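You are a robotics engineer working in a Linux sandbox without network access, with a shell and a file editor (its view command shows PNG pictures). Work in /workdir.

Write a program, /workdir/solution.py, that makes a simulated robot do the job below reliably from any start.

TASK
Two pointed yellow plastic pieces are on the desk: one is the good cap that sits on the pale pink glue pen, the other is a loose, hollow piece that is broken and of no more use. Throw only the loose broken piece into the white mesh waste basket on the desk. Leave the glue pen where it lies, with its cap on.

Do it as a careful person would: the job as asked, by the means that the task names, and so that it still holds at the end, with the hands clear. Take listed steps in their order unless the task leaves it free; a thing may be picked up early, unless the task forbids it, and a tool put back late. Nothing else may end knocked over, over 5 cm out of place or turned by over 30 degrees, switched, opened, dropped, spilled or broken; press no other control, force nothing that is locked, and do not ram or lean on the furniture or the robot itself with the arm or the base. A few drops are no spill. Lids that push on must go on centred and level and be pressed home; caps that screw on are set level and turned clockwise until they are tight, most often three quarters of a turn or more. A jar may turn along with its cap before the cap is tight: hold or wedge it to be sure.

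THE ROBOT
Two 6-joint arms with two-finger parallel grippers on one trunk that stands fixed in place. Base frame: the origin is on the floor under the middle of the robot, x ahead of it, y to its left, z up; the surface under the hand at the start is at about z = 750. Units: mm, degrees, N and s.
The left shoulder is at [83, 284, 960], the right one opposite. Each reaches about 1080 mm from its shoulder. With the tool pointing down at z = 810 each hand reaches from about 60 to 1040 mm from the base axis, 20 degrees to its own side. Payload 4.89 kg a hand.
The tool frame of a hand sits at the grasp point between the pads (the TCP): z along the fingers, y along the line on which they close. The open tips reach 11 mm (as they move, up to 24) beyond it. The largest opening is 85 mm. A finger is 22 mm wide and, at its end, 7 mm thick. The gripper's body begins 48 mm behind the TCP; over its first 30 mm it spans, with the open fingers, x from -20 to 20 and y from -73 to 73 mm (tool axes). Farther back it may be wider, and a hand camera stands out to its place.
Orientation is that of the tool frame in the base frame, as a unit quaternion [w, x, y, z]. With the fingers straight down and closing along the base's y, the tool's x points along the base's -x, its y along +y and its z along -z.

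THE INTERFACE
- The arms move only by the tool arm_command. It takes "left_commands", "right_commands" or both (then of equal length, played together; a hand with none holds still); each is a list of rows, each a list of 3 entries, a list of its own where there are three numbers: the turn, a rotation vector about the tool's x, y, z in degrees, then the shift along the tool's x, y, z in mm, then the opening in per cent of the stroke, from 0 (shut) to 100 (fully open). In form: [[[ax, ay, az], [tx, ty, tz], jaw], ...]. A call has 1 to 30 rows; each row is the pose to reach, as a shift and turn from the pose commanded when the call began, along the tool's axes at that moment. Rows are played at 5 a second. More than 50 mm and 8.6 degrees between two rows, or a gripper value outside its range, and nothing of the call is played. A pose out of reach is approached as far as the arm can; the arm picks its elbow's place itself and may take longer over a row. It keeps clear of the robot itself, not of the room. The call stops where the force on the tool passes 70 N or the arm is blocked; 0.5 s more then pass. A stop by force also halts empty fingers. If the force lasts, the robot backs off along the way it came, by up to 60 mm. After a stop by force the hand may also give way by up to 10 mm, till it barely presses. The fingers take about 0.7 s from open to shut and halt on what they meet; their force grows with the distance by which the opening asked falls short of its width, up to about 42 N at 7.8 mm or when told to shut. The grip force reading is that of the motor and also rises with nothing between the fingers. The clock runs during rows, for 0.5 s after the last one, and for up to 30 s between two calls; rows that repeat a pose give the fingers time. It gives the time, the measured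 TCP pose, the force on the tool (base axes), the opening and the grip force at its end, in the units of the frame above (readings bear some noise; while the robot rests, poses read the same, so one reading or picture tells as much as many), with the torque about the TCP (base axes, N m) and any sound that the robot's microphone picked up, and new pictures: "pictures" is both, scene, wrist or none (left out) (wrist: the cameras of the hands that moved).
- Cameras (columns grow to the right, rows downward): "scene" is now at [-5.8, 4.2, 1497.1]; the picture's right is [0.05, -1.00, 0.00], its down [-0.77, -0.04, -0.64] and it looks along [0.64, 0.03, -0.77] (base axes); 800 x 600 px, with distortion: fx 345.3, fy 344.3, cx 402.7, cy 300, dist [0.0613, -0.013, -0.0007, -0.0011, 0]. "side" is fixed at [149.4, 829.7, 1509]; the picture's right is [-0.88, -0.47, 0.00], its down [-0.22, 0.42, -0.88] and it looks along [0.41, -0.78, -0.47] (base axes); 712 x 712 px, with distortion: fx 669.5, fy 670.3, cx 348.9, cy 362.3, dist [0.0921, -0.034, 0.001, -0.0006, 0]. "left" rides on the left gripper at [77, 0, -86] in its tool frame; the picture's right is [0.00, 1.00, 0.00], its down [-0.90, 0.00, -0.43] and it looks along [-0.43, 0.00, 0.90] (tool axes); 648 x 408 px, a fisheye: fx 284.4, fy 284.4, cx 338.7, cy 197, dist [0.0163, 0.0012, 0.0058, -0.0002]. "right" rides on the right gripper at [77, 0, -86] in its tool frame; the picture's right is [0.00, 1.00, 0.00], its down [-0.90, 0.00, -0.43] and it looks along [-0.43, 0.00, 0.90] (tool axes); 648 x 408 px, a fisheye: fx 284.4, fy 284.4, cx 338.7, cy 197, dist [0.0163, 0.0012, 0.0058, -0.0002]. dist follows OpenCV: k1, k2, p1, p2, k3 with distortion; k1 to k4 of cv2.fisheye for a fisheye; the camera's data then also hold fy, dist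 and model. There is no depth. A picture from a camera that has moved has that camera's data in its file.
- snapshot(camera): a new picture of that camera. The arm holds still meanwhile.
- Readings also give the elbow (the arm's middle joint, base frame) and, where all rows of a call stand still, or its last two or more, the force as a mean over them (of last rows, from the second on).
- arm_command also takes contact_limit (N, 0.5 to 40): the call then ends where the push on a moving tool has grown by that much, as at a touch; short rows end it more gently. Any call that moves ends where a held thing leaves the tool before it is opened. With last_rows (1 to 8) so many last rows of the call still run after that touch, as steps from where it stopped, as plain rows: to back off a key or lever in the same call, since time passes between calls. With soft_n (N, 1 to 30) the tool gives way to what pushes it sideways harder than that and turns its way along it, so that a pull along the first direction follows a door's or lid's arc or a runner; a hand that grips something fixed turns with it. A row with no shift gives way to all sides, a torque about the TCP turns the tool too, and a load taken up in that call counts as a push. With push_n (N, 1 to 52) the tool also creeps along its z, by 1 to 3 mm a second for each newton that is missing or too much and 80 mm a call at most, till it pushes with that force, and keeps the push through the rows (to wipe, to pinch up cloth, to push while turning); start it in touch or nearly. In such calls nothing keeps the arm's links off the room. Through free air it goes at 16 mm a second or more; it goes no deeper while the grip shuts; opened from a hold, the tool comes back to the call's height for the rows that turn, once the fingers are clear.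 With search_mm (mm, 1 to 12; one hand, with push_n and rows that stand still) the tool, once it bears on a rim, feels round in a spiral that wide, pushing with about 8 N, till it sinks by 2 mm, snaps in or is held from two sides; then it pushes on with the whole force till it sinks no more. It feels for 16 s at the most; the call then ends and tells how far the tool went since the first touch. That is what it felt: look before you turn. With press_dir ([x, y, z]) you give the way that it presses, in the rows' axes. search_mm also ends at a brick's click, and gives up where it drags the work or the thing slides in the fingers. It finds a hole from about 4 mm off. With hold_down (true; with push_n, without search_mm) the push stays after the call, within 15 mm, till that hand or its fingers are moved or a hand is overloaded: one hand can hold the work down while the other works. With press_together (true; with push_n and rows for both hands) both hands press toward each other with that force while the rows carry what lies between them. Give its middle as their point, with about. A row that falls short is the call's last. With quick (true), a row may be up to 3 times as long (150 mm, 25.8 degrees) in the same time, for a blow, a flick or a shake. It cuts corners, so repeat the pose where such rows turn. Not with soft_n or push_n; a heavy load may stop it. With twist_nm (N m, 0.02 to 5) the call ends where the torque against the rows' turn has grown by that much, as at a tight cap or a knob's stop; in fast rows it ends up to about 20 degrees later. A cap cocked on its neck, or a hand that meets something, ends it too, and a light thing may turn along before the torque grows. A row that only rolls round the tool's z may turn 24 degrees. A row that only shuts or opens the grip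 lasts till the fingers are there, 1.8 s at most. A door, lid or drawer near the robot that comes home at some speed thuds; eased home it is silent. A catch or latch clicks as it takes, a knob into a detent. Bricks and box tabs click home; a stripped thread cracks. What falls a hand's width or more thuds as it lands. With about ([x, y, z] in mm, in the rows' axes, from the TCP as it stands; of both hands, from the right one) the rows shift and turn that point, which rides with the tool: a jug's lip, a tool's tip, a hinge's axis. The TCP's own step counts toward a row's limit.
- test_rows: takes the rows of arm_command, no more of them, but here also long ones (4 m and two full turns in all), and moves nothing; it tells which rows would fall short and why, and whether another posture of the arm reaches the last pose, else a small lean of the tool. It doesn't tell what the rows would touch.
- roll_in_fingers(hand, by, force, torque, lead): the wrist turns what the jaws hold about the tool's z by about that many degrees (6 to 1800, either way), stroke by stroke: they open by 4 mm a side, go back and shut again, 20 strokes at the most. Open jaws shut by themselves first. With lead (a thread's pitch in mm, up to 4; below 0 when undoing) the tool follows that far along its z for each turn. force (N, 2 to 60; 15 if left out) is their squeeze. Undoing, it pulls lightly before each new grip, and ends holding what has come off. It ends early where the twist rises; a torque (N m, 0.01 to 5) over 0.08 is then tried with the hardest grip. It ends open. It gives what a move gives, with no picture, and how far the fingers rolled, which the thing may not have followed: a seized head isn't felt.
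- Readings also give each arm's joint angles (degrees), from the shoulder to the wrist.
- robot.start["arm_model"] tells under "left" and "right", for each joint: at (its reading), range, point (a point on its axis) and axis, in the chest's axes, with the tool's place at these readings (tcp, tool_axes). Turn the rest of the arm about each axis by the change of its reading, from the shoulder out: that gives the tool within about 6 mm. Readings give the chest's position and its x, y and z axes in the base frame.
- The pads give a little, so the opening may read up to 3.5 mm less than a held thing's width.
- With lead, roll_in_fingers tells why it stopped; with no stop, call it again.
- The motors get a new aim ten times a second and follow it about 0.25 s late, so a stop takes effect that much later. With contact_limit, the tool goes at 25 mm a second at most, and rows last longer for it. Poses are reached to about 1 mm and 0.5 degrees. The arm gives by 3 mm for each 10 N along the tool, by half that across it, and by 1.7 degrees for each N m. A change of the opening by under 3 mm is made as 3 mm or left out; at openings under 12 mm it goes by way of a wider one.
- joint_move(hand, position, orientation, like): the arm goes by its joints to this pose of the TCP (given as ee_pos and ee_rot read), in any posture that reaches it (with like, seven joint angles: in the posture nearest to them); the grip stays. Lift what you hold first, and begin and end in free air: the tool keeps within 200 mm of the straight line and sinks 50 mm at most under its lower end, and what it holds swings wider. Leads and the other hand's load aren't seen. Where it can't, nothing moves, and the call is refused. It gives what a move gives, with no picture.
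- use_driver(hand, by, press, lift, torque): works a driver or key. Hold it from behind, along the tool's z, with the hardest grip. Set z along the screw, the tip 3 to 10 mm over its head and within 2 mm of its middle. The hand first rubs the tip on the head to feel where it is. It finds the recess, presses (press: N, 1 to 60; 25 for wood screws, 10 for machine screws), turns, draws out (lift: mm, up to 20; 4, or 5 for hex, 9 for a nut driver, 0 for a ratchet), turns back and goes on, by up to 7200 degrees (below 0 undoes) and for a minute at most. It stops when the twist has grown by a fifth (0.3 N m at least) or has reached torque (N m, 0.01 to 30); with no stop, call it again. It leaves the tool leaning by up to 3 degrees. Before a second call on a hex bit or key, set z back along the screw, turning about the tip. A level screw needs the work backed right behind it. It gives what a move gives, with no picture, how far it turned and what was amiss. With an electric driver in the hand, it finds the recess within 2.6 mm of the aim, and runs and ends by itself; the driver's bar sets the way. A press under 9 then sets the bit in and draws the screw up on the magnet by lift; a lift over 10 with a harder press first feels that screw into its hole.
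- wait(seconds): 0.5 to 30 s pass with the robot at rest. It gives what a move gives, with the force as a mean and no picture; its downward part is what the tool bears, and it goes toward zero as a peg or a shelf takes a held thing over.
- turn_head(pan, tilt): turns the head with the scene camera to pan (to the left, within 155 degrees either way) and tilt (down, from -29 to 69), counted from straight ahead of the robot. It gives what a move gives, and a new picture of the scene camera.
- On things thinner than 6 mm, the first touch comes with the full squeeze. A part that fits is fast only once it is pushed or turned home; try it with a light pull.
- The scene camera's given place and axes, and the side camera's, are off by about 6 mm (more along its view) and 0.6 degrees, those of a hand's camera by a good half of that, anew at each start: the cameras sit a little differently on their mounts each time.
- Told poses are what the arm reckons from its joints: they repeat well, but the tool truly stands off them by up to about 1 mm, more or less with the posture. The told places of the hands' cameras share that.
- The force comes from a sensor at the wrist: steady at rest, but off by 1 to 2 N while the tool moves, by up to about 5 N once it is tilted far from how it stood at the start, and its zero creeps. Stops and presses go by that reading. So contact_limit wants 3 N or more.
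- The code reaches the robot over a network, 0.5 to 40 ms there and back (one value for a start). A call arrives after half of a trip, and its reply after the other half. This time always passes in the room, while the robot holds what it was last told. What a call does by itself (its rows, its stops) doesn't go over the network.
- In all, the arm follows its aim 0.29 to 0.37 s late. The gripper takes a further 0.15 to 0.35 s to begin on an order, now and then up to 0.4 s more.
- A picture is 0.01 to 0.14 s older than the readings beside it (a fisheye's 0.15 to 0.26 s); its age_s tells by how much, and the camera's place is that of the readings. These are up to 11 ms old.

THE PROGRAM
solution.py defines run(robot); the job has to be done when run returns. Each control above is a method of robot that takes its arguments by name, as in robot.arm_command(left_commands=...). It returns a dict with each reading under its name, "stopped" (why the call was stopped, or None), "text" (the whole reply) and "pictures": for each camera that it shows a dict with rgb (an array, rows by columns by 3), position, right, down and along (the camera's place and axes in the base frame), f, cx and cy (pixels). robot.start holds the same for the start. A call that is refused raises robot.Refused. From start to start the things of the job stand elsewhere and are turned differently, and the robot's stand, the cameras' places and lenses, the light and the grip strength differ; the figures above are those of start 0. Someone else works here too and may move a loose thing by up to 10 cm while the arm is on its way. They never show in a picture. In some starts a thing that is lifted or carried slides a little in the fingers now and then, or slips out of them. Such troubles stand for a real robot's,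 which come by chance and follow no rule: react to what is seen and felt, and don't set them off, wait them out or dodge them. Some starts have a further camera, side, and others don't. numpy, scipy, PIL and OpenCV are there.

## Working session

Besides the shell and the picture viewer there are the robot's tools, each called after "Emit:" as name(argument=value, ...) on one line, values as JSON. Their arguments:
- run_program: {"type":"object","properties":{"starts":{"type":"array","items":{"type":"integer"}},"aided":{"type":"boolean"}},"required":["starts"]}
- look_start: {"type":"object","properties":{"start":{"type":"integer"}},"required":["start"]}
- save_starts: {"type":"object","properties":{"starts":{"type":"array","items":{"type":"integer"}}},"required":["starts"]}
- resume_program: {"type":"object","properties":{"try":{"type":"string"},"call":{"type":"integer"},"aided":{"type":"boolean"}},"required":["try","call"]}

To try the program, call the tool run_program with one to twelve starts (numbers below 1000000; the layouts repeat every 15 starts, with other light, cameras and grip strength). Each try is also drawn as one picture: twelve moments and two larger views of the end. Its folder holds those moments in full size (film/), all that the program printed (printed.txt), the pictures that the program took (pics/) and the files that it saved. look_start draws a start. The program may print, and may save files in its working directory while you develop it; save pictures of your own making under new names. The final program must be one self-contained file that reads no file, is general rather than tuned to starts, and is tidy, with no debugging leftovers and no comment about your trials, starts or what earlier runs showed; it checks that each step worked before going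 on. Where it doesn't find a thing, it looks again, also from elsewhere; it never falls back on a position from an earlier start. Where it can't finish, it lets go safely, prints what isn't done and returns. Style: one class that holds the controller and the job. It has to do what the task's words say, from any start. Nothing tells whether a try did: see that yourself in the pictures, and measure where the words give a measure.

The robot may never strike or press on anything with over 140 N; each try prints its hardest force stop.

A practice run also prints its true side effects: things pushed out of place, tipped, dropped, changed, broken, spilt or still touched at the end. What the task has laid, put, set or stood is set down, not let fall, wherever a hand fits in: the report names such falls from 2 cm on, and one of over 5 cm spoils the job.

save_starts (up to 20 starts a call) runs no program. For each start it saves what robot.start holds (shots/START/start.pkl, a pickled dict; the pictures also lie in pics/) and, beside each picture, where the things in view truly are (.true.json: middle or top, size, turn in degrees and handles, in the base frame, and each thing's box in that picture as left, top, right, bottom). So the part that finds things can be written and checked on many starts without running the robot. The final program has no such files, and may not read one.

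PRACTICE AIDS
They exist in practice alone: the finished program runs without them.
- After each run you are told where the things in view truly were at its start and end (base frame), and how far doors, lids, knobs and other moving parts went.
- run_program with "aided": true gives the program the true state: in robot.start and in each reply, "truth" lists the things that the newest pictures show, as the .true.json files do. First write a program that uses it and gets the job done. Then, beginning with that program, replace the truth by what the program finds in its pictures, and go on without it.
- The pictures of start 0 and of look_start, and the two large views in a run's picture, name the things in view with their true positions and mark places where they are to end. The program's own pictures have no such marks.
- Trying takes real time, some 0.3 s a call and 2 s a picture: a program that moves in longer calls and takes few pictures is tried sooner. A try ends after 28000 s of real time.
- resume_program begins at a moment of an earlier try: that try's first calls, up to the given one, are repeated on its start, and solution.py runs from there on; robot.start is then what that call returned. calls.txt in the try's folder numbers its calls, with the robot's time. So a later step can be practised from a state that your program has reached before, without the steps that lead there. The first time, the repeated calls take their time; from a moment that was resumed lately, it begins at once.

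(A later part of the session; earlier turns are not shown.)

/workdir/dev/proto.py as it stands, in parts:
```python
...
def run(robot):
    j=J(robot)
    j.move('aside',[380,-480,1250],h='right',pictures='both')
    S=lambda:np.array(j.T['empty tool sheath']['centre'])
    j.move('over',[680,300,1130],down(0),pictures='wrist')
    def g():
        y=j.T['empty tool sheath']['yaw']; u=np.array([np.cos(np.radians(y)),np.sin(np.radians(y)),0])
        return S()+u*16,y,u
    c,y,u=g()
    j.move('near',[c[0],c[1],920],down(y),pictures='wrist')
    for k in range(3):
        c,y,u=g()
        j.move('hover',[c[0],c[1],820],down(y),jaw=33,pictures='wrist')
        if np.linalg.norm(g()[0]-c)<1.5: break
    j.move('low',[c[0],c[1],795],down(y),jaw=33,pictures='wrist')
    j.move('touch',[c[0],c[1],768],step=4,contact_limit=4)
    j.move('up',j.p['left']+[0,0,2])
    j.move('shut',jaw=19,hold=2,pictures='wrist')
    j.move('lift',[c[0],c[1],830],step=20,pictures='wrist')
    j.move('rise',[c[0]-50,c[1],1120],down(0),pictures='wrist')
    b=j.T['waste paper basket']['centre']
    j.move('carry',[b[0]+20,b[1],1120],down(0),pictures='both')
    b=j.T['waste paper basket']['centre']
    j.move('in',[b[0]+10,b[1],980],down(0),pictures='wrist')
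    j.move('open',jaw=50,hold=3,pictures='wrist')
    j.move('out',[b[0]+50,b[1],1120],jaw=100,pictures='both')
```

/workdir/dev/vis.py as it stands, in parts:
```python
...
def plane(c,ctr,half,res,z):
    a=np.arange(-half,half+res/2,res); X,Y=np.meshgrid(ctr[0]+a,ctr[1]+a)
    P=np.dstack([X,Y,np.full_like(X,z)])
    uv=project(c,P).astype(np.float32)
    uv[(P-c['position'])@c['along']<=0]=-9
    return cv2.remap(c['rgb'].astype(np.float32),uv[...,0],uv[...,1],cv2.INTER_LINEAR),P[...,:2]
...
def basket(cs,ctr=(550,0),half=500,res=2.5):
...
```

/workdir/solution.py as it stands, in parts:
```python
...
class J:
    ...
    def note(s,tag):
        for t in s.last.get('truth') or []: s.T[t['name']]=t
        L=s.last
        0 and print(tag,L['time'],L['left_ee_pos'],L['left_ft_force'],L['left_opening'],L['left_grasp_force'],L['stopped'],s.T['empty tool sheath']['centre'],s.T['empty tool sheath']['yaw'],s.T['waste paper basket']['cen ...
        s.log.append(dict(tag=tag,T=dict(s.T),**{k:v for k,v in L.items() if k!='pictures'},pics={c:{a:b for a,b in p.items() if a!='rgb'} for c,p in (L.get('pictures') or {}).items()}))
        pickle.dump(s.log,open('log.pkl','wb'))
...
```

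View /workdir/pics/z.png

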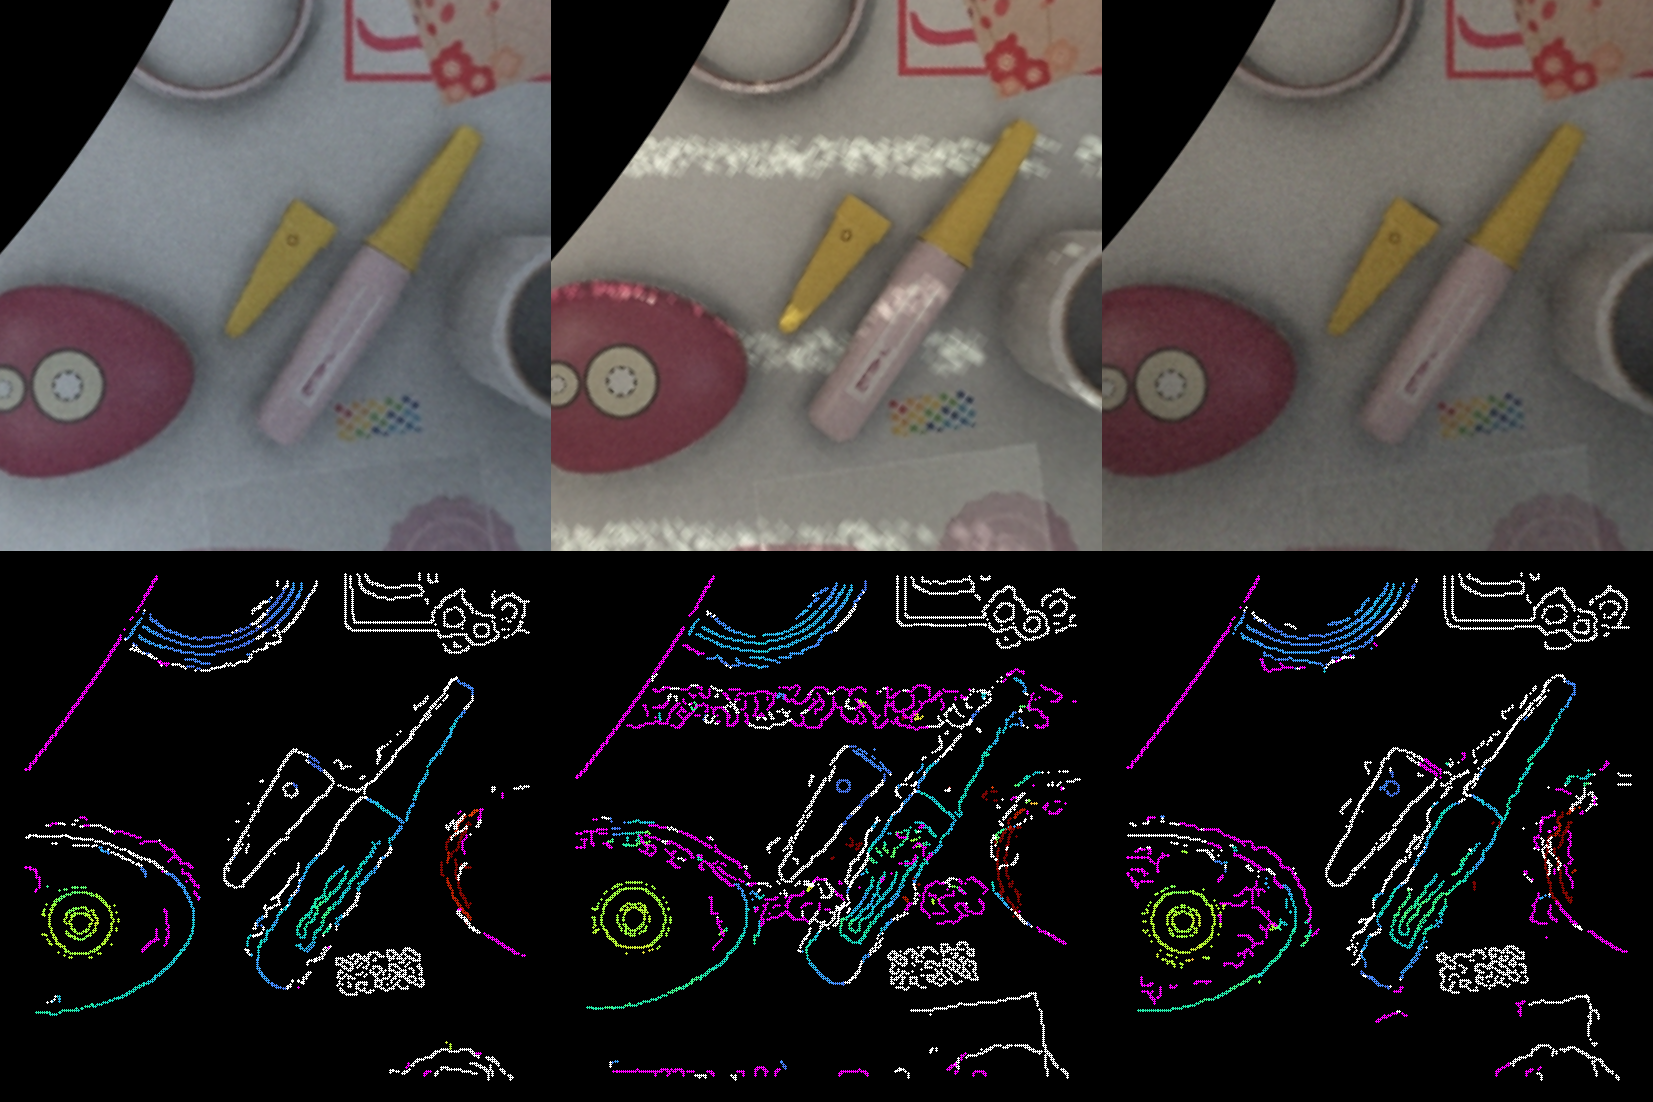

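```bash
cd /workdir; cat > dev/main.py <<'E'
"""Throw the loose yellow piece into the mesh waste basket and leave the glue pen as it lies.

Lengths are in mm and angles in degrees, in the base frame unless said otherwise.
"""
from collections import namedtuple
from itertools import product

import cv2
import numpy as np
from scipy import ndimage
from scipy.spatial.transform import Rotation

# The things of the job.
DESK_Z = 750.0
PIECE_LENGTH = 59.0
PIECE_Z = DESK_Z + 4                    # middle of the piece when it lies flat
RIM_Z = DESK_Z + 286
RIM_EDGES = (122.0, 130.0)              # inner and outer radius of the basket's rim
FOOT_RADIUS = 100.0

# The robot.
SIDE = {"left": 1, "right": -1}
STROKE = 85.0
ARM_FOOT = np.array([60.0, 420.0])      # first joint axis of the left arm
ARM_REACH = 960.0                       # from that axis, with the tool pointing down
CAMERA_OUT = 77.0                       # hand camera, along the tool's x

# The way of working.
TRAVEL_Z = RIM_Z + 75                   # the hand passes over the basket at this height
STUDY_Z = DESK_Z + 210                  # close looks, above the things on the desk
RELEASE_Z = RIM_Z - 45
HOVER = 55.0                            # last look, this far short of the grasp
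TOUCH_N = 3.0
ATTEMPTS = 10

# A hand's pose: yaw turns it about the vertical, lean about the line on which the fingers close.
Pose = namedtuple("Pose", "position yaw lean", defaults=(0.0, 0.0))
# A pointed yellow thing: axis runs from its tip to its wide end, area holds the points that it
# covers, barrel tells how much a pink pen barrel seems to join the wide end (0 to 1).
Piece = namedtuple("Piece", "middle axis length area barrel")
# tips is the point midway between the ends of the fingers.
Grasp = namedtuple("Grasp", "tips yaw lean opening width")


class CannotFinish(Exception):
    """The job has to be given up, for the reason given."""


class Disposal:
    """The controller and the job."""

    def __init__(self, robot):
        self.robot = robot
        self.reading = robot.start
        self.hand = None
        self.opening = {hand: STROKE for hand in SIDE}
        self.mount_error = {hand: np.zeros(3) for hand in SIDE}
        self.basket = None
        self.cap = None
        self.held = None
        self.failed = []

    # ---------------------------------------------------------------- the job

    def run(self):
        try:
            self.dispose()
            print("Done: the loose piece lies in the basket.")
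            if not self.pen_is_capped():
                print("Not confirmed: the glue pen with its cap was not seen at the end.")
        except (CannotFinish, self.robot.Refused) as reason:
            print(f"Not done: the loose piece is not known to be in the basket ({reason}).")
            self.let_go()

    def dispose(self):
        """Fetch the piece, as often as it takes, until it is seen in the basket."""
        self.find_basket(self.reading["pictures"])
        place = self.first_guess()
        self.choose_hand(place)
        for _ in range(ATTEMPTS):
            piece = self.search(place)
            if piece is None:
                return
            place = piece.middle[:2]
            if self.pick_up(piece):
                self.throw()
                place = self.pose().position[:2]
            self.withdraw()
        if not self.lies_in_basket():
            raise CannotFinish("no attempt to bring it there worked")

    def first_guess(self):
        """Where to look first: at the likeliest yellow patch in the pictures of the start."""
        patches = [patch for camera in ("scene", *SIDE)
                   for patch in self.yellow_patches(self.reading["pictures"][camera], (700, 0), 600, 2.0)
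                   if self.in_reach(patch.middle)]
        if not patches:
            return self.basket + (250, 0)
        return min(patches, key=lambda p: abs(p.length - PIECE_LENGTH) - 30 * p.barrel).middle[:2]

    def search(self, place):
        """The loose piece on the desk, or None if it lies in the basket. Looks from place outward."""
        if self.distance(place, self.basket) < 250 and self.lies_in_basket():
            return None
        others = [np.array(spot) for spot in product((450, 700), (-450, -150, 150, 450))]
        others += [self.basket + 200 * self.direction(angle) for angle in (-90, -30, 30, 90)]
        for spot in [place] + sorted(others, key=lambda other: self.distance(other, place)):
            picture = self.look_down_on(spot)
            piece = self.loose_piece(picture, picture["position"][:2] + (130, 0), 400, 1.2)
            if piece is not None and self.distance(piece.middle, self.basket) > FOOT_RADIUS:
                return piece
            if piece is not None and self.lies_in_basket():
                return None
        if self.lies_in_basket():
            return None
        raise CannotFinish("it was not found on the desk")

    def pick_up(self, piece):
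        """Take the piece off the desk. False if it has moved, or if the grasp did not work."""
        self.choose_hand(piece.middle)
        if self.distance(piece.middle, self.basket) < 400:
            self.find_basket()
        piece, obstacles = self.study(piece)
        if piece is None:
            return False
        grasp = self.plan_grasp(piece, obstacles)

        over = self.grasp_pose(grasp)
        self.travel(self.backed_to(over, STUDY_Z))
        self.move([self.backed(over, HOVER)], grasp.opening, touch=True)
        if self.reading["stopped"]:
            self.failed.append(grasp)
            return False
        seen = self.loose_piece(self.picture(), piece.middle, 110, 0.6, piece.middle[2])
        if seen is None or self.distance(seen.middle, piece.middle) > 8 or abs(seen.axis @ piece.axis) < 0.98:
            return False
        grasp = grasp._replace(tips=grasp.tips + seen.middle - piece.middle)

        if self.close_on(seen, grasp):
            return True
        self.failed.append(grasp)
        return False

    def close_on(self, piece, grasp):
        """Feel down round the piece, grip it, lift it and see that it came along."""
        pose = self.grasp_pose(grasp)
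        self.move([self.backed(pose, -6)], touch=True)
        if self.pose().position[2] - pose.position[2] > 6:
            return False
        on_desk = np.c_[piece.area, np.full(len(piece.area), piece.middle[2])]
        if self.yellow_share(self.picture(), on_desk) < 0.4:
            return False

        # The tips move outward as the fingers close.
        self.move([self.backed(self.pose(), 0.7 + self.finger_reach(grasp.width) - self.finger_reach(grasp.opening))])
        for squeeze in (5, 11):
            self.move([self.pose()], max(grasp.width - squeeze, 0), rest=3)
            if self.holding():
                break
        if not self.holding() or self.reading[f"{self.hand}_opening"] > grasp.width + 4:
            return False

        self.held = gripped = self.pose()
        self.move([self.backed(gripped, HOVER)], step=20)
        lifted = on_desk + self.pose().position - gripped.position
        if self.holding() and self.yellow_share(self.picture(), lifted) > 0.25:
            return True
        self.put_back()
        return False

    def throw(self):
        """Carry the piece into the mouth of the basket and let it go, unless it slips out before."""
        for _ in range(4):
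            aim = self.basket
            self.withdraw()
            if self.holding():
                self.travel(Pose(np.append(aim, TRAVEL_Z)))
            if not self.holding():
                self.held = None
                return
            if self.distance(self.find_basket(), aim) > 20:
                continue
            self.move([Pose(np.append(self.basket, RELEASE_Z))], touch=True)
            if self.holding() and (self.reading["stopped"] or self.distance(self.find_basket(), aim) > 40):
                self.withdraw(TRAVEL_Z)
                continue
            self.release()
            self.withdraw(TRAVEL_Z)
            return
        raise CannotFinish("the hand could not be brought into the basket")

    def lies_in_basket(self):
        """Look into the basket from above: is the piece on its floor?"""
        for shift in ((0, 0), (-30, 30)):
            self.travel(Pose(np.append(self.basket + shift + (CAMERA_OUT, 0), TRAVEL_Z)), STROKE)
            picture = self.picture()
            self.find_basket({self.hand: picture, "scene": self.picture("scene")})
            for patch in self.yellow_patches(picture, self.basket, 130, 1.0):
                if self.distance(patch.middle, self.basket) < FOOT_RADIUS:
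                    return True
        return False

    def pen_is_capped(self):
        """Take the hand off the basket and see that the pen still lies there with its cap."""
        for shift in ((0, 0), (-60, 60)):
            picture = self.look_down_on(self.cap.middle[:2] + shift)
            if any(patch.barrel > 0.6 for patch in self.yellow_patches(picture, self.cap.middle, 200, 1.0)):
                return True
        return False

    def put_back(self):
        """Set down what the hand still holds where it was taken."""
        if self.holding():
            if self.distance(self.pose().position, self.held.position) > 30:
                self.withdraw()
                self.travel(self.backed_to(self.held, STUDY_Z))
            self.move([self.held], touch=True)
        self.release()

    def let_go(self):
        """Leave nothing in the hand, and the hand clear of everything."""
        try:
            if self.held is not None:
                self.put_back()
            if self.hand is not None:
                self.withdraw(TRAVEL_Z)
        except self.robot.Refused as reason:
            print(f"The hand could not be cleared ({reason}).")

    # ---------------------------------------------------------------- planning

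    def choose_hand(self, place):
        """Work with the arm on that side of the basket, and keep the other out of its way."""
        beside = place[1] - self.basket[1]
        hand = "left" if beside > 0 else "right"
        if hand == self.hand or (self.hand is not None and abs(beside) < 60):
            return
        if self.hand is not None:
            self.withdraw(TRAVEL_Z)
        idle = "right" if hand == "left" else "left"
        self.move([Pose(np.array([380, SIDE[idle] * 480, TRAVEL_Z + 140]))], STROKE, hand=idle)
        self.hand = hand

    def look_down_on(self, spot):
        """A picture from travel height, with the hand kept away from the far side of the desk."""
        self.choose_hand(spot)
        self.travel(Pose(np.array([np.clip(spot[0] - 30, 350, 700), np.clip(spot[1], -500, 500), TRAVEL_Z])), STROKE)
        return self.picture()

    def study_poses(self, piece):
        """Three poses, clear of the basket, from which the camera sees the piece and what is round it."""
        across = (self.angle(piece.axis) + 180) % 180 - 90
        outward = self.angle(self.basket - piece.middle[:2])
        yaws = [across] + [outward + turn for turn in (0, 30, -30, 60, -60)]
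        for back, yaw in product((0, 40, 80, 120, 160), map(self.wrapped, yaws)):
            turn = self.rotation(Pose(None, yaw))
            poses = [Pose(np.append(piece.middle[:2], STUDY_Z) + turn.apply([back + x, y, 0]), yaw)
                     for x, y in ((-30, 0), (15, -60), (15, 60))]
            if all(self.is_free(self.backed_to(pose, z)) for pose in poses for z in (STUDY_Z, STUDY_Z + 70)):
                return poses
        raise CannotFinish("the hand has no room to look at it closely")

    def study(self, piece):
        """The piece and the obstacles round it, from three close views. (None, None) if it is gone."""
        views = []
        for pose in self.study_poses(piece):
            self.travel(pose, STROKE)
            views.append((self.robot.snapshot(camera=self.hand)["pictures"][self.hand], self.pose()))
        self.calibrate(views)
        pictures = [self.corrected(picture, self.hand, pose) for picture, pose in views]

        sightings = [(self.loose_piece(picture, piece.middle, 130, 0.7), picture) for picture in pictures]
        sightings = [(seen, picture) for seen, picture in sightings if seen is not None]
        if len(sightings) < 2:
            return None, None
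        middles = np.array([seen.middle[:2] for seen, _ in sightings])
        rays = np.array([picture["position"] - seen.middle for seen, picture in sightings])
        slopes = rays[:, :2] / rays[:, 2:]
        middles, slopes = middles - middles.mean(0), slopes - slopes.mean(0)
        rise = -np.sum(middles * slopes) / np.sum(slopes ** 2)
        if np.abs(middles + rise * slopes).max() > 4 or not -12 < rise < 60:
            return None, None
        piece = self.loose_piece(sightings[0][1], piece.middle, 130, 0.7, PIECE_Z + (rise if rise > 4 else 0))
        if piece is None:
            return None, None
        return piece, self.obstacles(pictures, piece)

    def plan_grasp(self, piece, obstacles):
        """The grasp, across the piece or end to end, that best keeps the hand off everything else."""
        middle, along = piece.middle[:2], piece.axis
        across = np.array([-along[1], along[0]])
        s, t = ((piece.area - middle) @ np.array([along, across]).T).T
        holds = [(middle + shift * across, along, piece.length, 3 + 0.12 * shift ** 2) for shift in (-6, -3, 0, 3, 6)]
        for back, cost in ((12, 0), (20, 8), (30, 25)):
            station = piece.length / 2 - back
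            low, high = np.percentile(t[abs(s - station) < 11], [1, 99])
            holds.append((middle + station * along + (low + high) / 2 * across, across, high - low + 1, cost))

        floor = max(piece.middle[2] - 5, DESK_Z)
        options = []
        for (point, closing, width, cost), gaps, sign, lean in product(
                holds, product((2.5, 5.0), repeat=2), (1, -1), (0, -15, 15)):
            yaw = self.angle(sign * np.array([closing[1], -closing[0]]))
            point = point + closing * (gaps[1] - gaps[0]) / 2 - self.direction(yaw) * lean / 3
            tips = np.append(point, floor + 9 * abs(np.sin(np.radians(lean))))
            grasp = Grasp(tips, yaw, lean, width + sum(gaps), width)
            cost += 2 * gaps.count(2.5) + 3 * abs(lean) + abs(yaw) / 60
            cost += self.crowding(grasp, floor, obstacles) + sum(self.likeness(grasp, old) for old in self.failed)
            options.append((cost, grasp))
        for _, grasp in sorted(options, key=lambda option: option[0]):
            if all(self.is_free(self.backed(self.grasp_pose(grasp), back)) for back in range(0, 351, 35)):
                return grasp
        raise CannotFinish("the hand has no room to grasp it")

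    def crowding(self, grasp, floor, obstacles):
        """How much of the obstacles (rows of x, y, top, weight) the hand would touch or nearly touch."""
        x, y = abs((obstacles[:, :2] - grasp.tips[:2]) @ np.array([self.direction(grasp.yaw), self.direction(grasp.yaw + 90)]).T).T
        gap = np.full(len(obstacles), np.inf)
        # Pads, their thicker backs, and the knuckles: height of the lower end, half breadth, thickness.
        for height, half, thick in ((2, 11, 7), (4, 7.5, 14), (36, 20, 38)):
            outside = np.maximum(x - half, y - grasp.opening / 2 - thick)
            gap = np.minimum(gap, np.where(obstacles[:, 2] > floor + height, outside, np.inf))
        return np.sum(obstacles[:, 3] * np.clip(1 - gap / 4, 0, 1.5) ** 2)

    def likeness(self, grasp, failed):
        """The cost of trying a grasp that is like one that has failed."""
        parallel = abs(self.direction(grasp.yaw) @ self.direction(failed.yaw)) > 0.9
        return parallel * 80 * np.exp(-self.distance(grasp.tips, failed.tips) / 8)

    def grasp_pose(self, grasp):
        return self.backed(Pose(grasp.tips, grasp.yaw, grasp.lean), self.finger_reach(grasp.opening))

    def is_free(self, pose):
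        """Can the wrist turn so, and do hand, camera and wrist then keep clear of the basket?"""
        side = SIDE[self.hand]
        if not -165 < side * pose.yaw < 120:
            return False
        balls = [(0, y, z, 18) for y in (-40, 40) for z in (10, -20)]
        balls += [(0, y, -50, 25) for y in (-50, 50)]
        balls += [(0, 0, z, 48) for z in range(-90, -251, -40)] + [(CAMERA_OUT, 0, -86, 35)]
        balls = np.array(balls, float)
        balls[:, :3] = pose.position + self.rotation(pose).apply(balls[:, :3])

        # The wrist runs from the tool back toward the arm's foot, then outward to the forearm.
        wrist = self.backed(pose, 242).position
        spoke = wrist[:2] - ARM_FOOT * (1, side)
        heading = self.angle(spoke) + side * np.degrees(np.arcsin(min(134 / np.linalg.norm(spoke), 1)))
        ahead, outward = self.direction(heading), self.direction(heading + side * 90)
        links = [(*(wrist[:2] - back * ahead + out * outward), wrist[2] + up, 58)
                 for back, out, up in ((50, 0, 0), (100, 0, 0), (100, 65, 0), (100, 130, 0), (190, 130, 35))]
        balls = np.vstack([balls, links])

        radius = np.interp(balls[:, 2], (DESK_Z, RIM_Z), (FOOT_RADIUS, RIM_EDGES[1]))
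        beside = np.linalg.norm(balls[:, :2] - self.basket, axis=1) - radius
        clearance = np.hypot(np.maximum(beside, 0), np.maximum(balls[:, 2] - RIM_Z - 4, 0)) - balls[:, 3]
        return clearance.min() > 10

    def in_reach(self, point):
        return point[0] > 200 and self.distance((point[0], abs(point[1])), ARM_FOOT) < ARM_REACH

    # ---------------------------------------------------------------- seeing

    def picture(self, camera=None):
        camera = camera or self.hand
        picture = self.robot.snapshot(camera=camera)["pictures"][camera]
        return self.corrected(picture, camera, self.pose(camera)) if camera in SIDE else picture

    def corrected(self, picture, hand, pose):
        return dict(picture, position=picture["position"] + self.rotation(pose).apply(self.mount_error[hand]))

    def calibrate(self, views):
        """Find how the hand's camera truly sits, by fitting the outline of the open fingers."""
        half, tip = STROKE / 2, self.finger_reach(STROKE)
        edges = [((x, half, tip), (0, -1, 0)) for x in np.linspace(-7, 7, 4)]
        edges += [((-11, half, tip - up), (0, -1, 0)) for up in np.linspace(5, 23, 4)]
        edges += [((10, half + out, tip - 1), (0.8, 0, 0.6)) for out in np.linspace(2, 5, 4)]
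        edges += [((7.5, half + out, tip - 4), (0.8, 0, 0.6)) for out in (9, 11)]
        edges += [((7.5, half + 14, tip - up), (0, 1, 0)) for up in np.linspace(10, 22, 4)]
        points, normals = np.concatenate([edges, np.multiply(edges, (1, -1, 1))]).transpose(1, 0, 2)

        def contrast(errors):
            total = 0
            for picture, pose in views:
                light = np.log(cv2.GaussianBlur(picture["rgb"].max(2).astype(np.float32), (0, 0), 0.7) + 10)
                turn = self.rotation(pose).as_matrix().T
                outer, inner = (self.sample(picture, light, pose.position + (points + step * normals - errors[:, None]) @ turn)
                                for step in (0.6, -0.6))
                total = total + np.clip(outer - inner, -0.5, 0.5).mean(1)
            return total / len(views)

        steps = np.array(list(product(range(-10, 11), repeat=3)), float)
        errors = steps[contrast(steps).argmax()] + steps / 10
        scores = contrast(errors)
        if scores.max() > 0.2:
            self.mount_error[self.hand] = errors[scores.argmax()]

    def find_basket(self, pictures=None):
        """Find the middle of the basket, turning the head if it does not show at once."""
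        pictures = pictures or {camera: self.picture(camera) for camera in ("scene", *SIDE)}
        pictures = [picture for camera, picture in pictures.items() if camera != "side"]
        place = self.rim_middle(pictures)
        for pan in (0, 30, -30):
            if place is None:
                self.reading = self.robot.turn_head(pan=pan, tilt=50)
                place = self.rim_middle([self.picture(camera) for camera in ("scene", *SIDE)])
        if place is None:
            raise CannotFinish("the basket was not found")
        self.basket = place
        return place

    def rim_middle(self, pictures):
        """The middle of the circle that the pictures agree on at the rim's height, if one stands out."""
        cell = 2.0
        fine = self.grid((600, 0), 550, cell / 2, RIM_Z)
        score = 0
        for picture in pictures:
            grey = self.sample(picture, picture["rgb"].mean(2), fine)
            light = np.log(cv2.GaussianBlur(grey, (0, 0), 1.3) + 10)
            gx, gy = (cv2.Sobel(light, -1, *order)[::2, ::2] / 8 for order in ((1, 0), (0, 1)))
            votes = 0
            for dx, dy in map(self.direction, range(0, 360, 5)):
                facing = np.clip(100 * (abs(gx * dx + gy * dy) - 2 * abs(gx * dy - gy * dx)), 0, 1).astype(np.float32)
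                for radius in RIM_EDGES:
                    shift = np.float32([[1, 0, -radius * dx / cell], [0, 1, -radius * dy / cell]])
                    votes = votes + cv2.warpAffine(facing, shift, facing.shape[::-1]) / 144
            score = score + cv2.GaussianBlur(ndimage.maximum_filter(votes - cv2.blur(votes, (31, 31)), 7), (0, 0), 2)
        places = fine[::2, ::2, :2]
        best = places[np.unravel_index(score.argmax(), score.shape)]
        rival = score[np.linalg.norm(places - best, axis=2) > 35].max()
        return best if score.max() > rival + 0.15 else None

    def loose_piece(self, picture, middle, half, cell, z=PIECE_Z):
        """The pointed yellow piece that is not the pen's cap; None until the pen has been seen too."""
        pieces = [patch for patch in self.yellow_patches(picture, middle, half, cell, z) if self.is_pointed(patch)]
        capped = max(pieces, key=lambda piece: piece.barrel, default=None)
        if capped is not None and capped.barrel > 0.7:
            pieces = [piece for piece in pieces if piece is not capped]
            if z == PIECE_Z:
                self.cap = capped
        elif self.cap is None:
            return None
        else:
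            # The barrel is hidden, or the loose piece touches the cap: go by where the cap was.
            patches = self.yellow_patches(picture, middle, half, cell, z, without=self.cap)
            pieces = [patch for patch in patches if self.is_pointed(patch) and patch.barrel < 0.7]
        pieces = [piece for piece in pieces if self.in_reach(piece.middle)]
        return min(pieces, key=lambda piece: abs(piece.length - PIECE_LENGTH), default=None)

    @staticmethod
    def is_pointed(patch):
        """Has the patch the size of the piece, be it flat, on edge or propped up?"""
        across = (patch.area - patch.middle[:2]) @ (-patch.axis[1], patch.axis[0])
        return abs(patch.length - PIECE_LENGTH) < 14 and 4 < np.ptp(across) < 32

    def yellow_patches(self, picture, middle, half, cell, z=PIECE_Z, without=None):
        """The yellow patches within half of middle, measured as if they lay at the height z."""
        points = self.grid(middle, half, cell, z)
        colour = self.balanced(picture)
        yellow = self.is_yellow(self.sample(picture, colour, points))
        if without is not None:
            yellow &= self.gaps_to(without, points, cell) > 3
        labels, _ = ndimage.label(ndimage.binary_fill_holes(ndimage.binary_opening(yellow, iterations=int(1.5 / cell) or 1)))
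        patches = []
        for label, box in enumerate(ndimage.find_objects(labels), 1):
            area = points[box][labels[box] == label][:, :2]
            if not 150 < len(area) * cell ** 2 < 3000:
                continue
            centre = area.mean(0)
            axis = np.linalg.eigh(np.cov(area.T))[1][:, 1]
            low, high = np.percentile((area - centre) @ axis, [0.2, 99.8])
            centre, length = np.append(centre + axis * (low + high) / 2, z), high - low + cell
            axis = -axis if low + high > 0 else axis
            patches.append(Piece(centre, axis, length, area, self.barrel_share(picture, colour, centre, axis, length)))
        return patches

    def barrel_share(self, picture, colour, middle, axis, length):
        """How much of the strip beyond the wide end is pale pink."""
        along, across = np.meshgrid(length / 2 + np.arange(6, 70, 2.0), np.arange(-5, 6, 2.0))
        strip = middle + along[..., None] * (*axis, 0) + across[..., None] * (-axis[1], axis[0], 0)
        red, green, blue = self.sample(picture, colour, strip).mean(0).T
        tint = (red - green) / (red + 10)
        return np.mean((tint > 0.035) & (tint < 0.16) & (blue > 0.97 * green))

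    def yellow_share(self, picture, points):
        return self.is_yellow(self.sample(picture, self.balanced(picture), points[None])).mean()

    @staticmethod
    def is_yellow(colour):
        red, green, blue = np.moveaxis(colour, -1, 0)
        return (green - blue > 0.2 * red + 3) & (red - green < 0.75 * (green - blue)) & (red > 0.97 * green)

    @staticmethod
    def balanced(picture):
        """The picture, smoothed a little and without its colour cast: most of the room is grey."""
        colour = cv2.GaussianBlur(picture["rgb"].astype(np.float32), (0, 0), 0.7)
        lit = colour[colour.min(2) > 60]
        return colour / np.median(lit / lit.mean(1, keepdims=True), 0) if len(lit) else colour

    def obstacles(self, pictures, piece):
        """What stands round the piece, as rows of x, y, top and weight.

        Edges get their height from the three views, and pass it on to the coloured or dark patches
        that they lie on. Other such patches are most likely flat prints, and count for little.
        """
        cell = 1.0
        points = self.grid(piece.middle, 95, cell, PIECE_Z)
        raised = self.raised_edges(pictures, points)
        tops = np.zeros(points.shape[:2], np.float32)
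        columns, rows = np.clip(np.round((raised[:, :2] - points[0, 0, :2]) / cell).astype(int), 0, len(tops) - 1).T
        tops[rows, columns] = raised[:, 2]
        own = self.gaps_to(piece, points, cell) < 3
        tops[own] = 0

        colour = cv2.GaussianBlur(self.sample(pictures[0], self.balanced(pictures[0]), points), (0, 0), 1.0)
        light = colour.mean(2)
        patch = ((np.ptp(colour, axis=2) > 0.06 * light + 1) | (light < 0.45 * np.median(light))) & (light > 5) & ~own
        patch = ndimage.binary_opening(patch, iterations=1)
        for _ in range(22):
            tops = np.where(patch & (tops == 0), cv2.dilate(tops, np.ones((3, 3))), tops)
        weights = np.where(tops > 0, np.where(patch, 1.0, 3.0), 0.1 * patch)
        tops = np.where(tops > 0, tops, DESK_Z + 10)
        return np.dstack([points[..., :2], tops, weights])[weights > 0]

    def raised_edges(self, pictures, points):
        """Points of the edges in the first picture that the others show to be above the desk."""
        def detail(picture):
            light = np.log(picture["rgb"].astype(np.float32) + 15)
            return cv2.GaussianBlur(light, (0, 0), 1) - cv2.GaussianBlur(light, (0, 0), 3)

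        def pooled(values):
            return cv2.GaussianBlur(values.sum(2), (0, 0), 2.5)

        eye = pictures[0]["position"]
        slopes = (eye - points) / (eye[2] - PIECE_Z)
        heights = DESK_Z + np.r_[-3:30:1.5, 30:90:3]
        details = [detail(picture) for picture in pictures]
        first = self.sample(pictures[0], details[0], points)
        match = np.zeros((len(heights), *points.shape[:2]))
        for (index, z), (picture, image) in product(enumerate(heights), zip(pictures[1:], details[1:])):
            other = self.sample(picture, image, points + slopes * (z - PIECE_Z))
            match[index] += pooled(first * other) / (pooled(first ** 2 + other ** 2) + 1e-4)

        light = np.log(cv2.GaussianBlur(self.sample(pictures[0], pictures[0]["rgb"], points), (0, 0), 1) + 15)
        gx, gy = ((125 * cv2.Sobel(light, -1, *order)).astype(np.int16) for order in ((1, 0), (0, 1)))
        best, flat = match.max(0), match[heights < DESK_Z + 2].max(0)
        raised = (cv2.Canny(gx, gy, 20, 35, L2gradient=True) > 0) & (best > 0.6) & (best > flat + 0.12)
        labels, _ = ndimage.label(raised, np.ones((3, 3)))
        raised &= np.bincount(labels.ravel())[labels] >= 6
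        return (points + slopes * (heights[match.argmax(0)] - PIECE_Z)[..., None])[raised]

    @staticmethod
    def gaps_to(piece, points, cell):
        """The distance from each point of a grid to the area that the piece covers."""
        free = np.ones(points.shape[:2], np.uint8)
        hull = cv2.convexHull(np.round((piece.area - points[0, 0, :2]) / cell).astype(np.int32))
        cv2.fillConvexPoly(free, hull, 0)
        return cell * np.minimum(cv2.distanceTransform(free, cv2.DIST_L2, 5), len(free))

    @staticmethod
    def grid(middle, half, cell, z):
        steps = np.arange(-half, half + cell / 2, cell)
        x, y = np.meshgrid(middle[0] + steps, middle[1] + steps)
        return np.dstack([x, y, np.full_like(x, z)])

    @staticmethod
    def sample(picture, image, points):
        """The values of an image of the picture's size where these points show; 0 out of view."""
        rays = points - picture["position"]
        x, y, z = (rays @ np.asarray(picture[axis]) for axis in ("right", "down", "along"))
        k = picture["dist"]
        if picture["model"] == "fisheye":
            off = np.hypot(x, y) + 1e-9
            angle = np.arctan2(off, z)
            scale = angle * np.polyval([k[3], k[2], k[1], k[0], 1], angle ** 2) / off
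            u, v, seen = x * scale, y * scale, z > 0
        else:
            x, y = x / np.maximum(z, 1e-3), y / np.maximum(z, 1e-3)
            r2 = x * x + y * y
            scale = np.polyval([k[4], k[1], k[0], 1], r2)
            u = x * scale + 2 * k[2] * x * y + k[3] * (r2 + 2 * x * x)
            v = y * scale + 2 * k[3] * x * y + k[2] * (r2 + 2 * y * y)
            seen = r2 < 3
        columns = np.where(seen, picture["cx"] + picture["f"] * u, -9).astype(np.float32)
        rows = np.where(seen, picture["cy"] + picture["fy"] * v, -9).astype(np.float32)
        return cv2.remap(image.astype(np.float32), columns, rows, cv2.INTER_LINEAR)

    # ---------------------------------------------------------------- moving

    def move(self, poses, opening=None, step=45.0, touch=False, rest=1, hand=None):
        """Go through the poses in straight lines. A stop ends the move; with touch, a light contact does."""
        hand = hand or self.hand
        if opening is not None:
            self.opening[hand] = min(opening, STROKE)
        path = self.path([self.pose(hand), *poses], 5.0 if touch else step)
        limits = {"contact_limit": TOUCH_N} if touch else {}
        for first in range(0, len(path), 26):
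            origin = np.array(self.reading[f"{hand}_ee_pos"])
            back = self.measured_rotation(hand).inv()
            rows = [[(back * self.rotation(pose)).as_rotvec(degrees=True).tolist(),
                     back.apply(pose.position - origin).tolist(),
                     float(100 * self.opening[hand] / STROKE)] for pose in path[first:first + 26]]
            self.reading = self.robot.arm_command(**{f"{hand}_commands": rows + rows[-1:] * rest}, pictures="none", **limits)
            if self.reading["stopped"]:
                return

    def travel(self, goal, opening=None):
        """Go through the air above the desk's things, and over the basket where it is in the way."""
        start = self.pose()
        high = [self.backed_to(pose, TRAVEL_Z) for pose in (start, goal)]
        climb = Pose(np.append((start.position + goal.position)[:2] / 2, TRAVEL_Z), goal.yaw, goal.lean)
        routes = ([goal], [climb, goal])
        free = (route for route in routes if all(map(self.is_free, self.path([start, *route], 25.0))))
        self.move(next(free, [*high, goal]), opening)
        if self.reading["stopped"] and self.held is None:
            raise CannotFinish(f"the arm was {self.reading['stopped']}")

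    def withdraw(self, z=STUDY_Z):
        """Back the hand out along its fingers up to that height, with nothing clamped that isn't carried."""
        if self.held is None and self.holding():
            self.release()
        if self.pose().position[2] < z - 5:
            self.move([self.backed_to(self.pose(), z)])

    def release(self):
        self.move([self.pose()], self.reading[f"{self.hand}_opening"] + 7, rest=4)
        self.held = None

    def holding(self):
        return self.reading[f"{self.hand}_grasp_force"] > 6 and self.reading[f"{self.hand}_opening"] > 2

    def pose(self, hand=None):
        hand = hand or self.hand
        x_axis, y_axis, _ = self.measured_rotation(hand).as_matrix().T
        return Pose(np.array(self.reading[f"{hand}_ee_pos"]), self.angle((y_axis[1], -y_axis[0])),
                    np.degrees(np.arcsin(x_axis[2])))

    def measured_rotation(self, hand):
        return Rotation.from_quat(np.roll(self.reading[f"{hand}_ee_rot"], -1))

    # ---------------------------------------------------------------- geometry

    @staticmethod
    def path(poses, step):
        """Poses along the lines through these, close enough to be rows; the first is left out."""
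        path = []
        for start, end in zip(poses, poses[1:]):
            turn = abs(end.yaw - start.yaw) + abs(end.lean - start.lean)
            count = int(max(np.linalg.norm(end.position - start.position) / step, turn / 7.5)) + 1
            path += [Pose(*(a + (b - a) * k / count for a, b in zip(start, end))) for k in range(1, count + 1)]
        return path

    @staticmethod
    def rotation(pose):
        return Rotation.from_euler("ZY", [pose.yaw, 180 + pose.lean], degrees=True)

    def backed(self, pose, distance):
        """The pose drawn back along the fingers."""
        return pose._replace(position=pose.position - self.rotation(pose).apply([0, 0, distance]))

    def backed_to(self, pose, z):
        return self.backed(pose, max(z - pose.position[2], 0) / np.cos(np.radians(pose.lean)))

    @staticmethod
    def finger_reach(opening):
        """How far the tips stand beyond the TCP."""
        return np.interp(opening, (17, 28, 43, 66, 85), (24.4, 23.8, 22.3, 17.4, 11.2))

    @staticmethod
    def direction(angle):
        return np.array([np.cos(np.radians(angle)), np.sin(np.radians(angle))])

    @staticmethod
    def angle(vector):
        return np.degrees(np.arctan2(vector[1], vector[0]))

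    @staticmethod
    def wrapped(angle):
        return (angle + 180) % 360 - 180

    @staticmethod
    def distance(a, b):
        """The distance between two places, as seen from above."""
        return np.hypot(a[0] - b[0], a[1] - b[1])


def run(robot):
    Disposal(robot).run()
E
cat > dev/harness.py <<'E'


# ======================= DEV HARNESS =======================
import time as _time, pickle as _pickle
class _Spy:
    def __init__(s, robot):
        s._r=robot; s.start=robot.start; s.Refused=robot.Refused; s.T={}; s.f=open('log.txt','w'); s.n=0; s._note(robot.start)
    def _note(s,rep):
        for t in rep.get('truth') or []: s.T[t['name']]=t
    def log(s,*a): print(*a,file=s.f,flush=True)
    def truth(s):
        t=s.T.get('empty tool sheath'); return (t['centre'],t['yaw'],t['tilt']) if t else ''
    def __getattr__(s,name):
        def call(**kw):
            rep=getattr(s._r,name)(**kw); s._note(rep); s.n+=1
            if name=='arm_command':
                h='left' if 'left_commands' in kw else 'right'
                s.log('    #%d'%s.n,rep['time'],h,rep[h+'_ee_pos'],rep[h+'_opening'],rep[h+'_grasp_force'],'T' if 'contact_limit' in kw else '',(rep['stopped'] or '')[:62],[l for l in rep['text'].split('\n') if l.startswith('heard')] or '')
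            return rep
        return call
def _f(x):
    if isinstance(x,Piece): return 'Piece(%s ang %.0f L %.1f pink %.2f)'%(x.middle.round(1),Disposal.angle(x.axis),x.length,x.barrel)
    if isinstance(x,Grasp): return 'Grasp(%s yaw %.0f lean %d open %.1f w %.1f)'%(x.tips.round(1),*x[1:])
    if isinstance(x,tuple): return _f(x[0])
    return str(np.round(x,2)) if isinstance(x,(np.ndarray,float)) else str(x)
class Dev(Disposal):
    k=0
    def plan_grasp(s,piece,obs):
        Dev.k+=1
        pic=s._pics[0]; cell=.4
        pts=s.grid(piece.middle,100,cell,PIECE_Z)
        im=np.clip(s.sample(pic,pic['rgb'],pts)*1.4,0,255).astype(np.uint8)[:,:,::-1].copy(); ov=im.copy()
        px=lambda p:tuple(np.round((np.asarray(p)[:2]-pts[0,0,:2])/cell).astype(int).tolist())
        for o in obs: cv2.circle(ov,px(o),1,(255,255,255) if o[3]<.5 else cv2.applyColorMap(np.uint8([[min(255,(o[2]-750)*6)]]),cv2.COLORMAP_TURBO)[0,0].tolist(),-1)
        try:
            g=super().plan_grasp(piece,obs)
            a,b=s.direction(g.yaw),s.direction(g.yaw+90)
            for sg in (1,-1):
                for half,t in((11,7),(7.5,14)):
                    P=[px(g.tips[:2]+x*a+sg*(g.opening/2+y)*b) for x,y in((-half,0),(half,0),(half,t),(-half,t))]
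                    for i in (im,ov): cv2.polylines(i,[np.array(P)],True,(0,255,0),1)
            s.robot.log('  crowding %.1f'%s.crowding(g,max(piece.middle[2]-5,DESK_Z),obs),'mount',s.mount_error[s.hand].round(1))
            return g
        finally:
            cv2.imwrite('plan%d.png'%Dev.k,np.hstack([im,ov]))
            _pickle.dump((s._pics,tuple(piece),s.basket,s.hand),open('plan%d.pkl'%Dev.k,'wb'))
    def obstacles(s,pictures,piece):
        s._pics=pictures; return super().obstacles(pictures,piece)
def _wrap(name):
    inner=getattr(Dev,name)
    def f(s,*a,**k):
        r=inner(s,*a,**k); s.robot.log('  ',name,'->',_f(r),s.robot.truth() if name in('study','loose_piece','lies_in_basket') else ''); return r
    setattr(Dev,name,f)
for _n in 'first_guess search pick_up close_on lies_in_basket pen_is_capped study plan_grasp find_basket loose_piece yellow_share'.split():
    if hasattr(Dev,_n): _wrap(_n)
def run(robot):
    spy=_Spy(robot)
    Dev(spy).run()
E
cat dev/main.py dev/harness.py > solution.py; python -c "import solution"
```

```text
(no output)
```

Emit:
run_program(starts=[14,30], aided=true)

```text
start 14: the program ran to its end; ended at 83 s after 54 calls; force stops 0; side effects: none; picture: runs/008_start14/film.png
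truly, at the start (base frame, mm): empty tool sheath middle [766.0, 388.0, 754.0], turned -55.0 degrees; waste paper basket middle [420.0, -36.0, 895.0], turned -90.0 degrees; glue pen middle [798.0, 400.0, 757.0], turned -147.0 degrees
truly, at the end (base frame, mm): empty tool sheath middle [527.0, -109.0, 757.0], turned -91.0 degrees; waste paper basket middle [420.0, -36.0, 895.0], turned -90.0 degrees; glue pen middle [798.0, 400.0, 757.0], turned -147.0 degrees; jar lid middle [825.0, -350.0, 834.0], turned -90.0 degrees; album ring half middle [677.0, -197.0, 752.0], turned to 0.0 degrees (shut 0.0, open 100.0); pen cap middle [616.0, -136.0, 756.0], turned 2.0 degrees; journal card middle [635.0, -340.0, 750.0], turned -88.0 degrees; album ring middle [676.0, -168.0, 752.0], turned -90.0 degrees; square ink pad lid middle [735.0, -330.0, 762.0], turned -82.0 degrees; square ink pad middle [735.0, -330.0, 756.0], turned -82.0 degrees; patterned cup middle [825.0, -224.0, 793.0], turned -90.0 degrees; journal pen middle [612.0, -79.0, 756.0], turned 2.0 degrees; bead jar middle [825.0, -350.0, 794.0], turned -90.0 degrees; journal card middle [642.0, -437.0, 750.0], turned -102.0 degrees; wooden stamp middle [740.0, -410.0, 761.0], turned -76.0 degrees; acrylic stamp block middle [774.0, -107.0, 755.0], turned 20.0 degrees
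truly, parts that move: brayer drum turns from 0 (shut) to 360 (open) degrees: -0 at the start, -0 to -0 on the way, -0 at the end; tape runner roller turns from 0 (shut) to 360 (open) degrees: -0 at the start, -0 to -0 on the way, -0 at the end; tweezer leg turns from 0 (shut) to 3 (open) degrees: -0 at the start, -0 to -0 on the way, -0 at the end; album ring half turns from 0 (shut) to 100 (open) degrees: 0 at the start, 0 to 0 on the way, 0 at the end
Not done: the loose piece is not known to be in the basket (the hand has no room to grasp it).

start 30: the program ran to its end; ended at 102 s after 54 calls; force stops 0; side effects: none; picture: runs/008_start30/film.png
truly, at the start (base frame, mm): empty tool sheath middle [816.0, 338.0, 754.0], turned -55.0 degrees; waste paper basket middle [474.0, 44.0, 895.0], turned 88.0 degrees; glue pen middle [848.0, 350.0, 757.0], turned -147.0 degrees
truly, at the end (base frame, mm): empty tool sheath middle [525.0, 103.0, 757.0], turned -79.0 degrees; waste paper basket middle [474.0, 44.0, 895.0], turned 88.0 degrees; glue pen middle [848.0, 350.0, 757.0], turned -147.0 degrees; tape runner middle [728.0, 378.0, 761.0], turned -93.0 degrees; bottle lid middle [1002.0, 337.0, 916.0], turned -90.0 degrees; brayer roller middle [675.0, 205.0, 758.0], turned -90.0 degrees; double-sided tape roll middle [788.0, 228.0, 756.0], turned -90.0 degrees; brayer drum middle [675.0, 135.0, 763.0], turned to -0.0 degrees (shut 0.0, open 360.0); glue pen cap middle [877.0, 306.0, 757.0], turned -147.0 degrees; dotted washi tape strip middle [859.0, 396.0, 750.0], its own corners [[844.0, 406.0, 750.0], [841.0, 391.0, 750.0], [875.0, 386.0, 750.0], [877.0, 401.0, 750.0]], 100% lying open; foam tape roll middle [917.0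, 354.0, 771.0], turned -50.0 degrees; word label die-cut middle [805.0, 465.0, 750.0], turned -90.0 degrees; washi tape strip middle [774.0, 126.0, 750.0], its own corners [[767.0, 158.0, 750.0], [766.0, 96.0, 750.0], [781.0, 95.0, 750.0], [782.0, 157.0, 750.0]], 100% lying open; net rosette middle [799.0, 130.0, 754.0], turned -90.0 degrees; drink bottle middle [1002.0, 337.0, 830.0], turned -90.0 degrees; cellophane sleeve middle [851.0, 465.0, 750.0], its own corners [[801.0, 523.0, 750.0], [787.0, 424.0, 750.0], [901.0, 408.0, 750.0], [915.0, 507.0, 750.0]], 100% lying open
truly, parts that move: brayer drum turns from 0 (shut) to 360 (open) degrees: -0 at the start, -0 to -0 on the way, -0 at the end; tape runner roller turns from 0 (shut) to 360 (open) degrees: -0 at the start, -0 to -0 on the way, -0 at the end; album cover turns from 0 (shut) to 186 (open) degrees: -0 at the start, -0 to -0 on the way, -0 at the end; tweezer leg turns from 0 (shut) to 3 (open) degrees: -0 at the start, -0 to -0 on the way, -0 at the end
Done: the loose piece lies in the basket.
```

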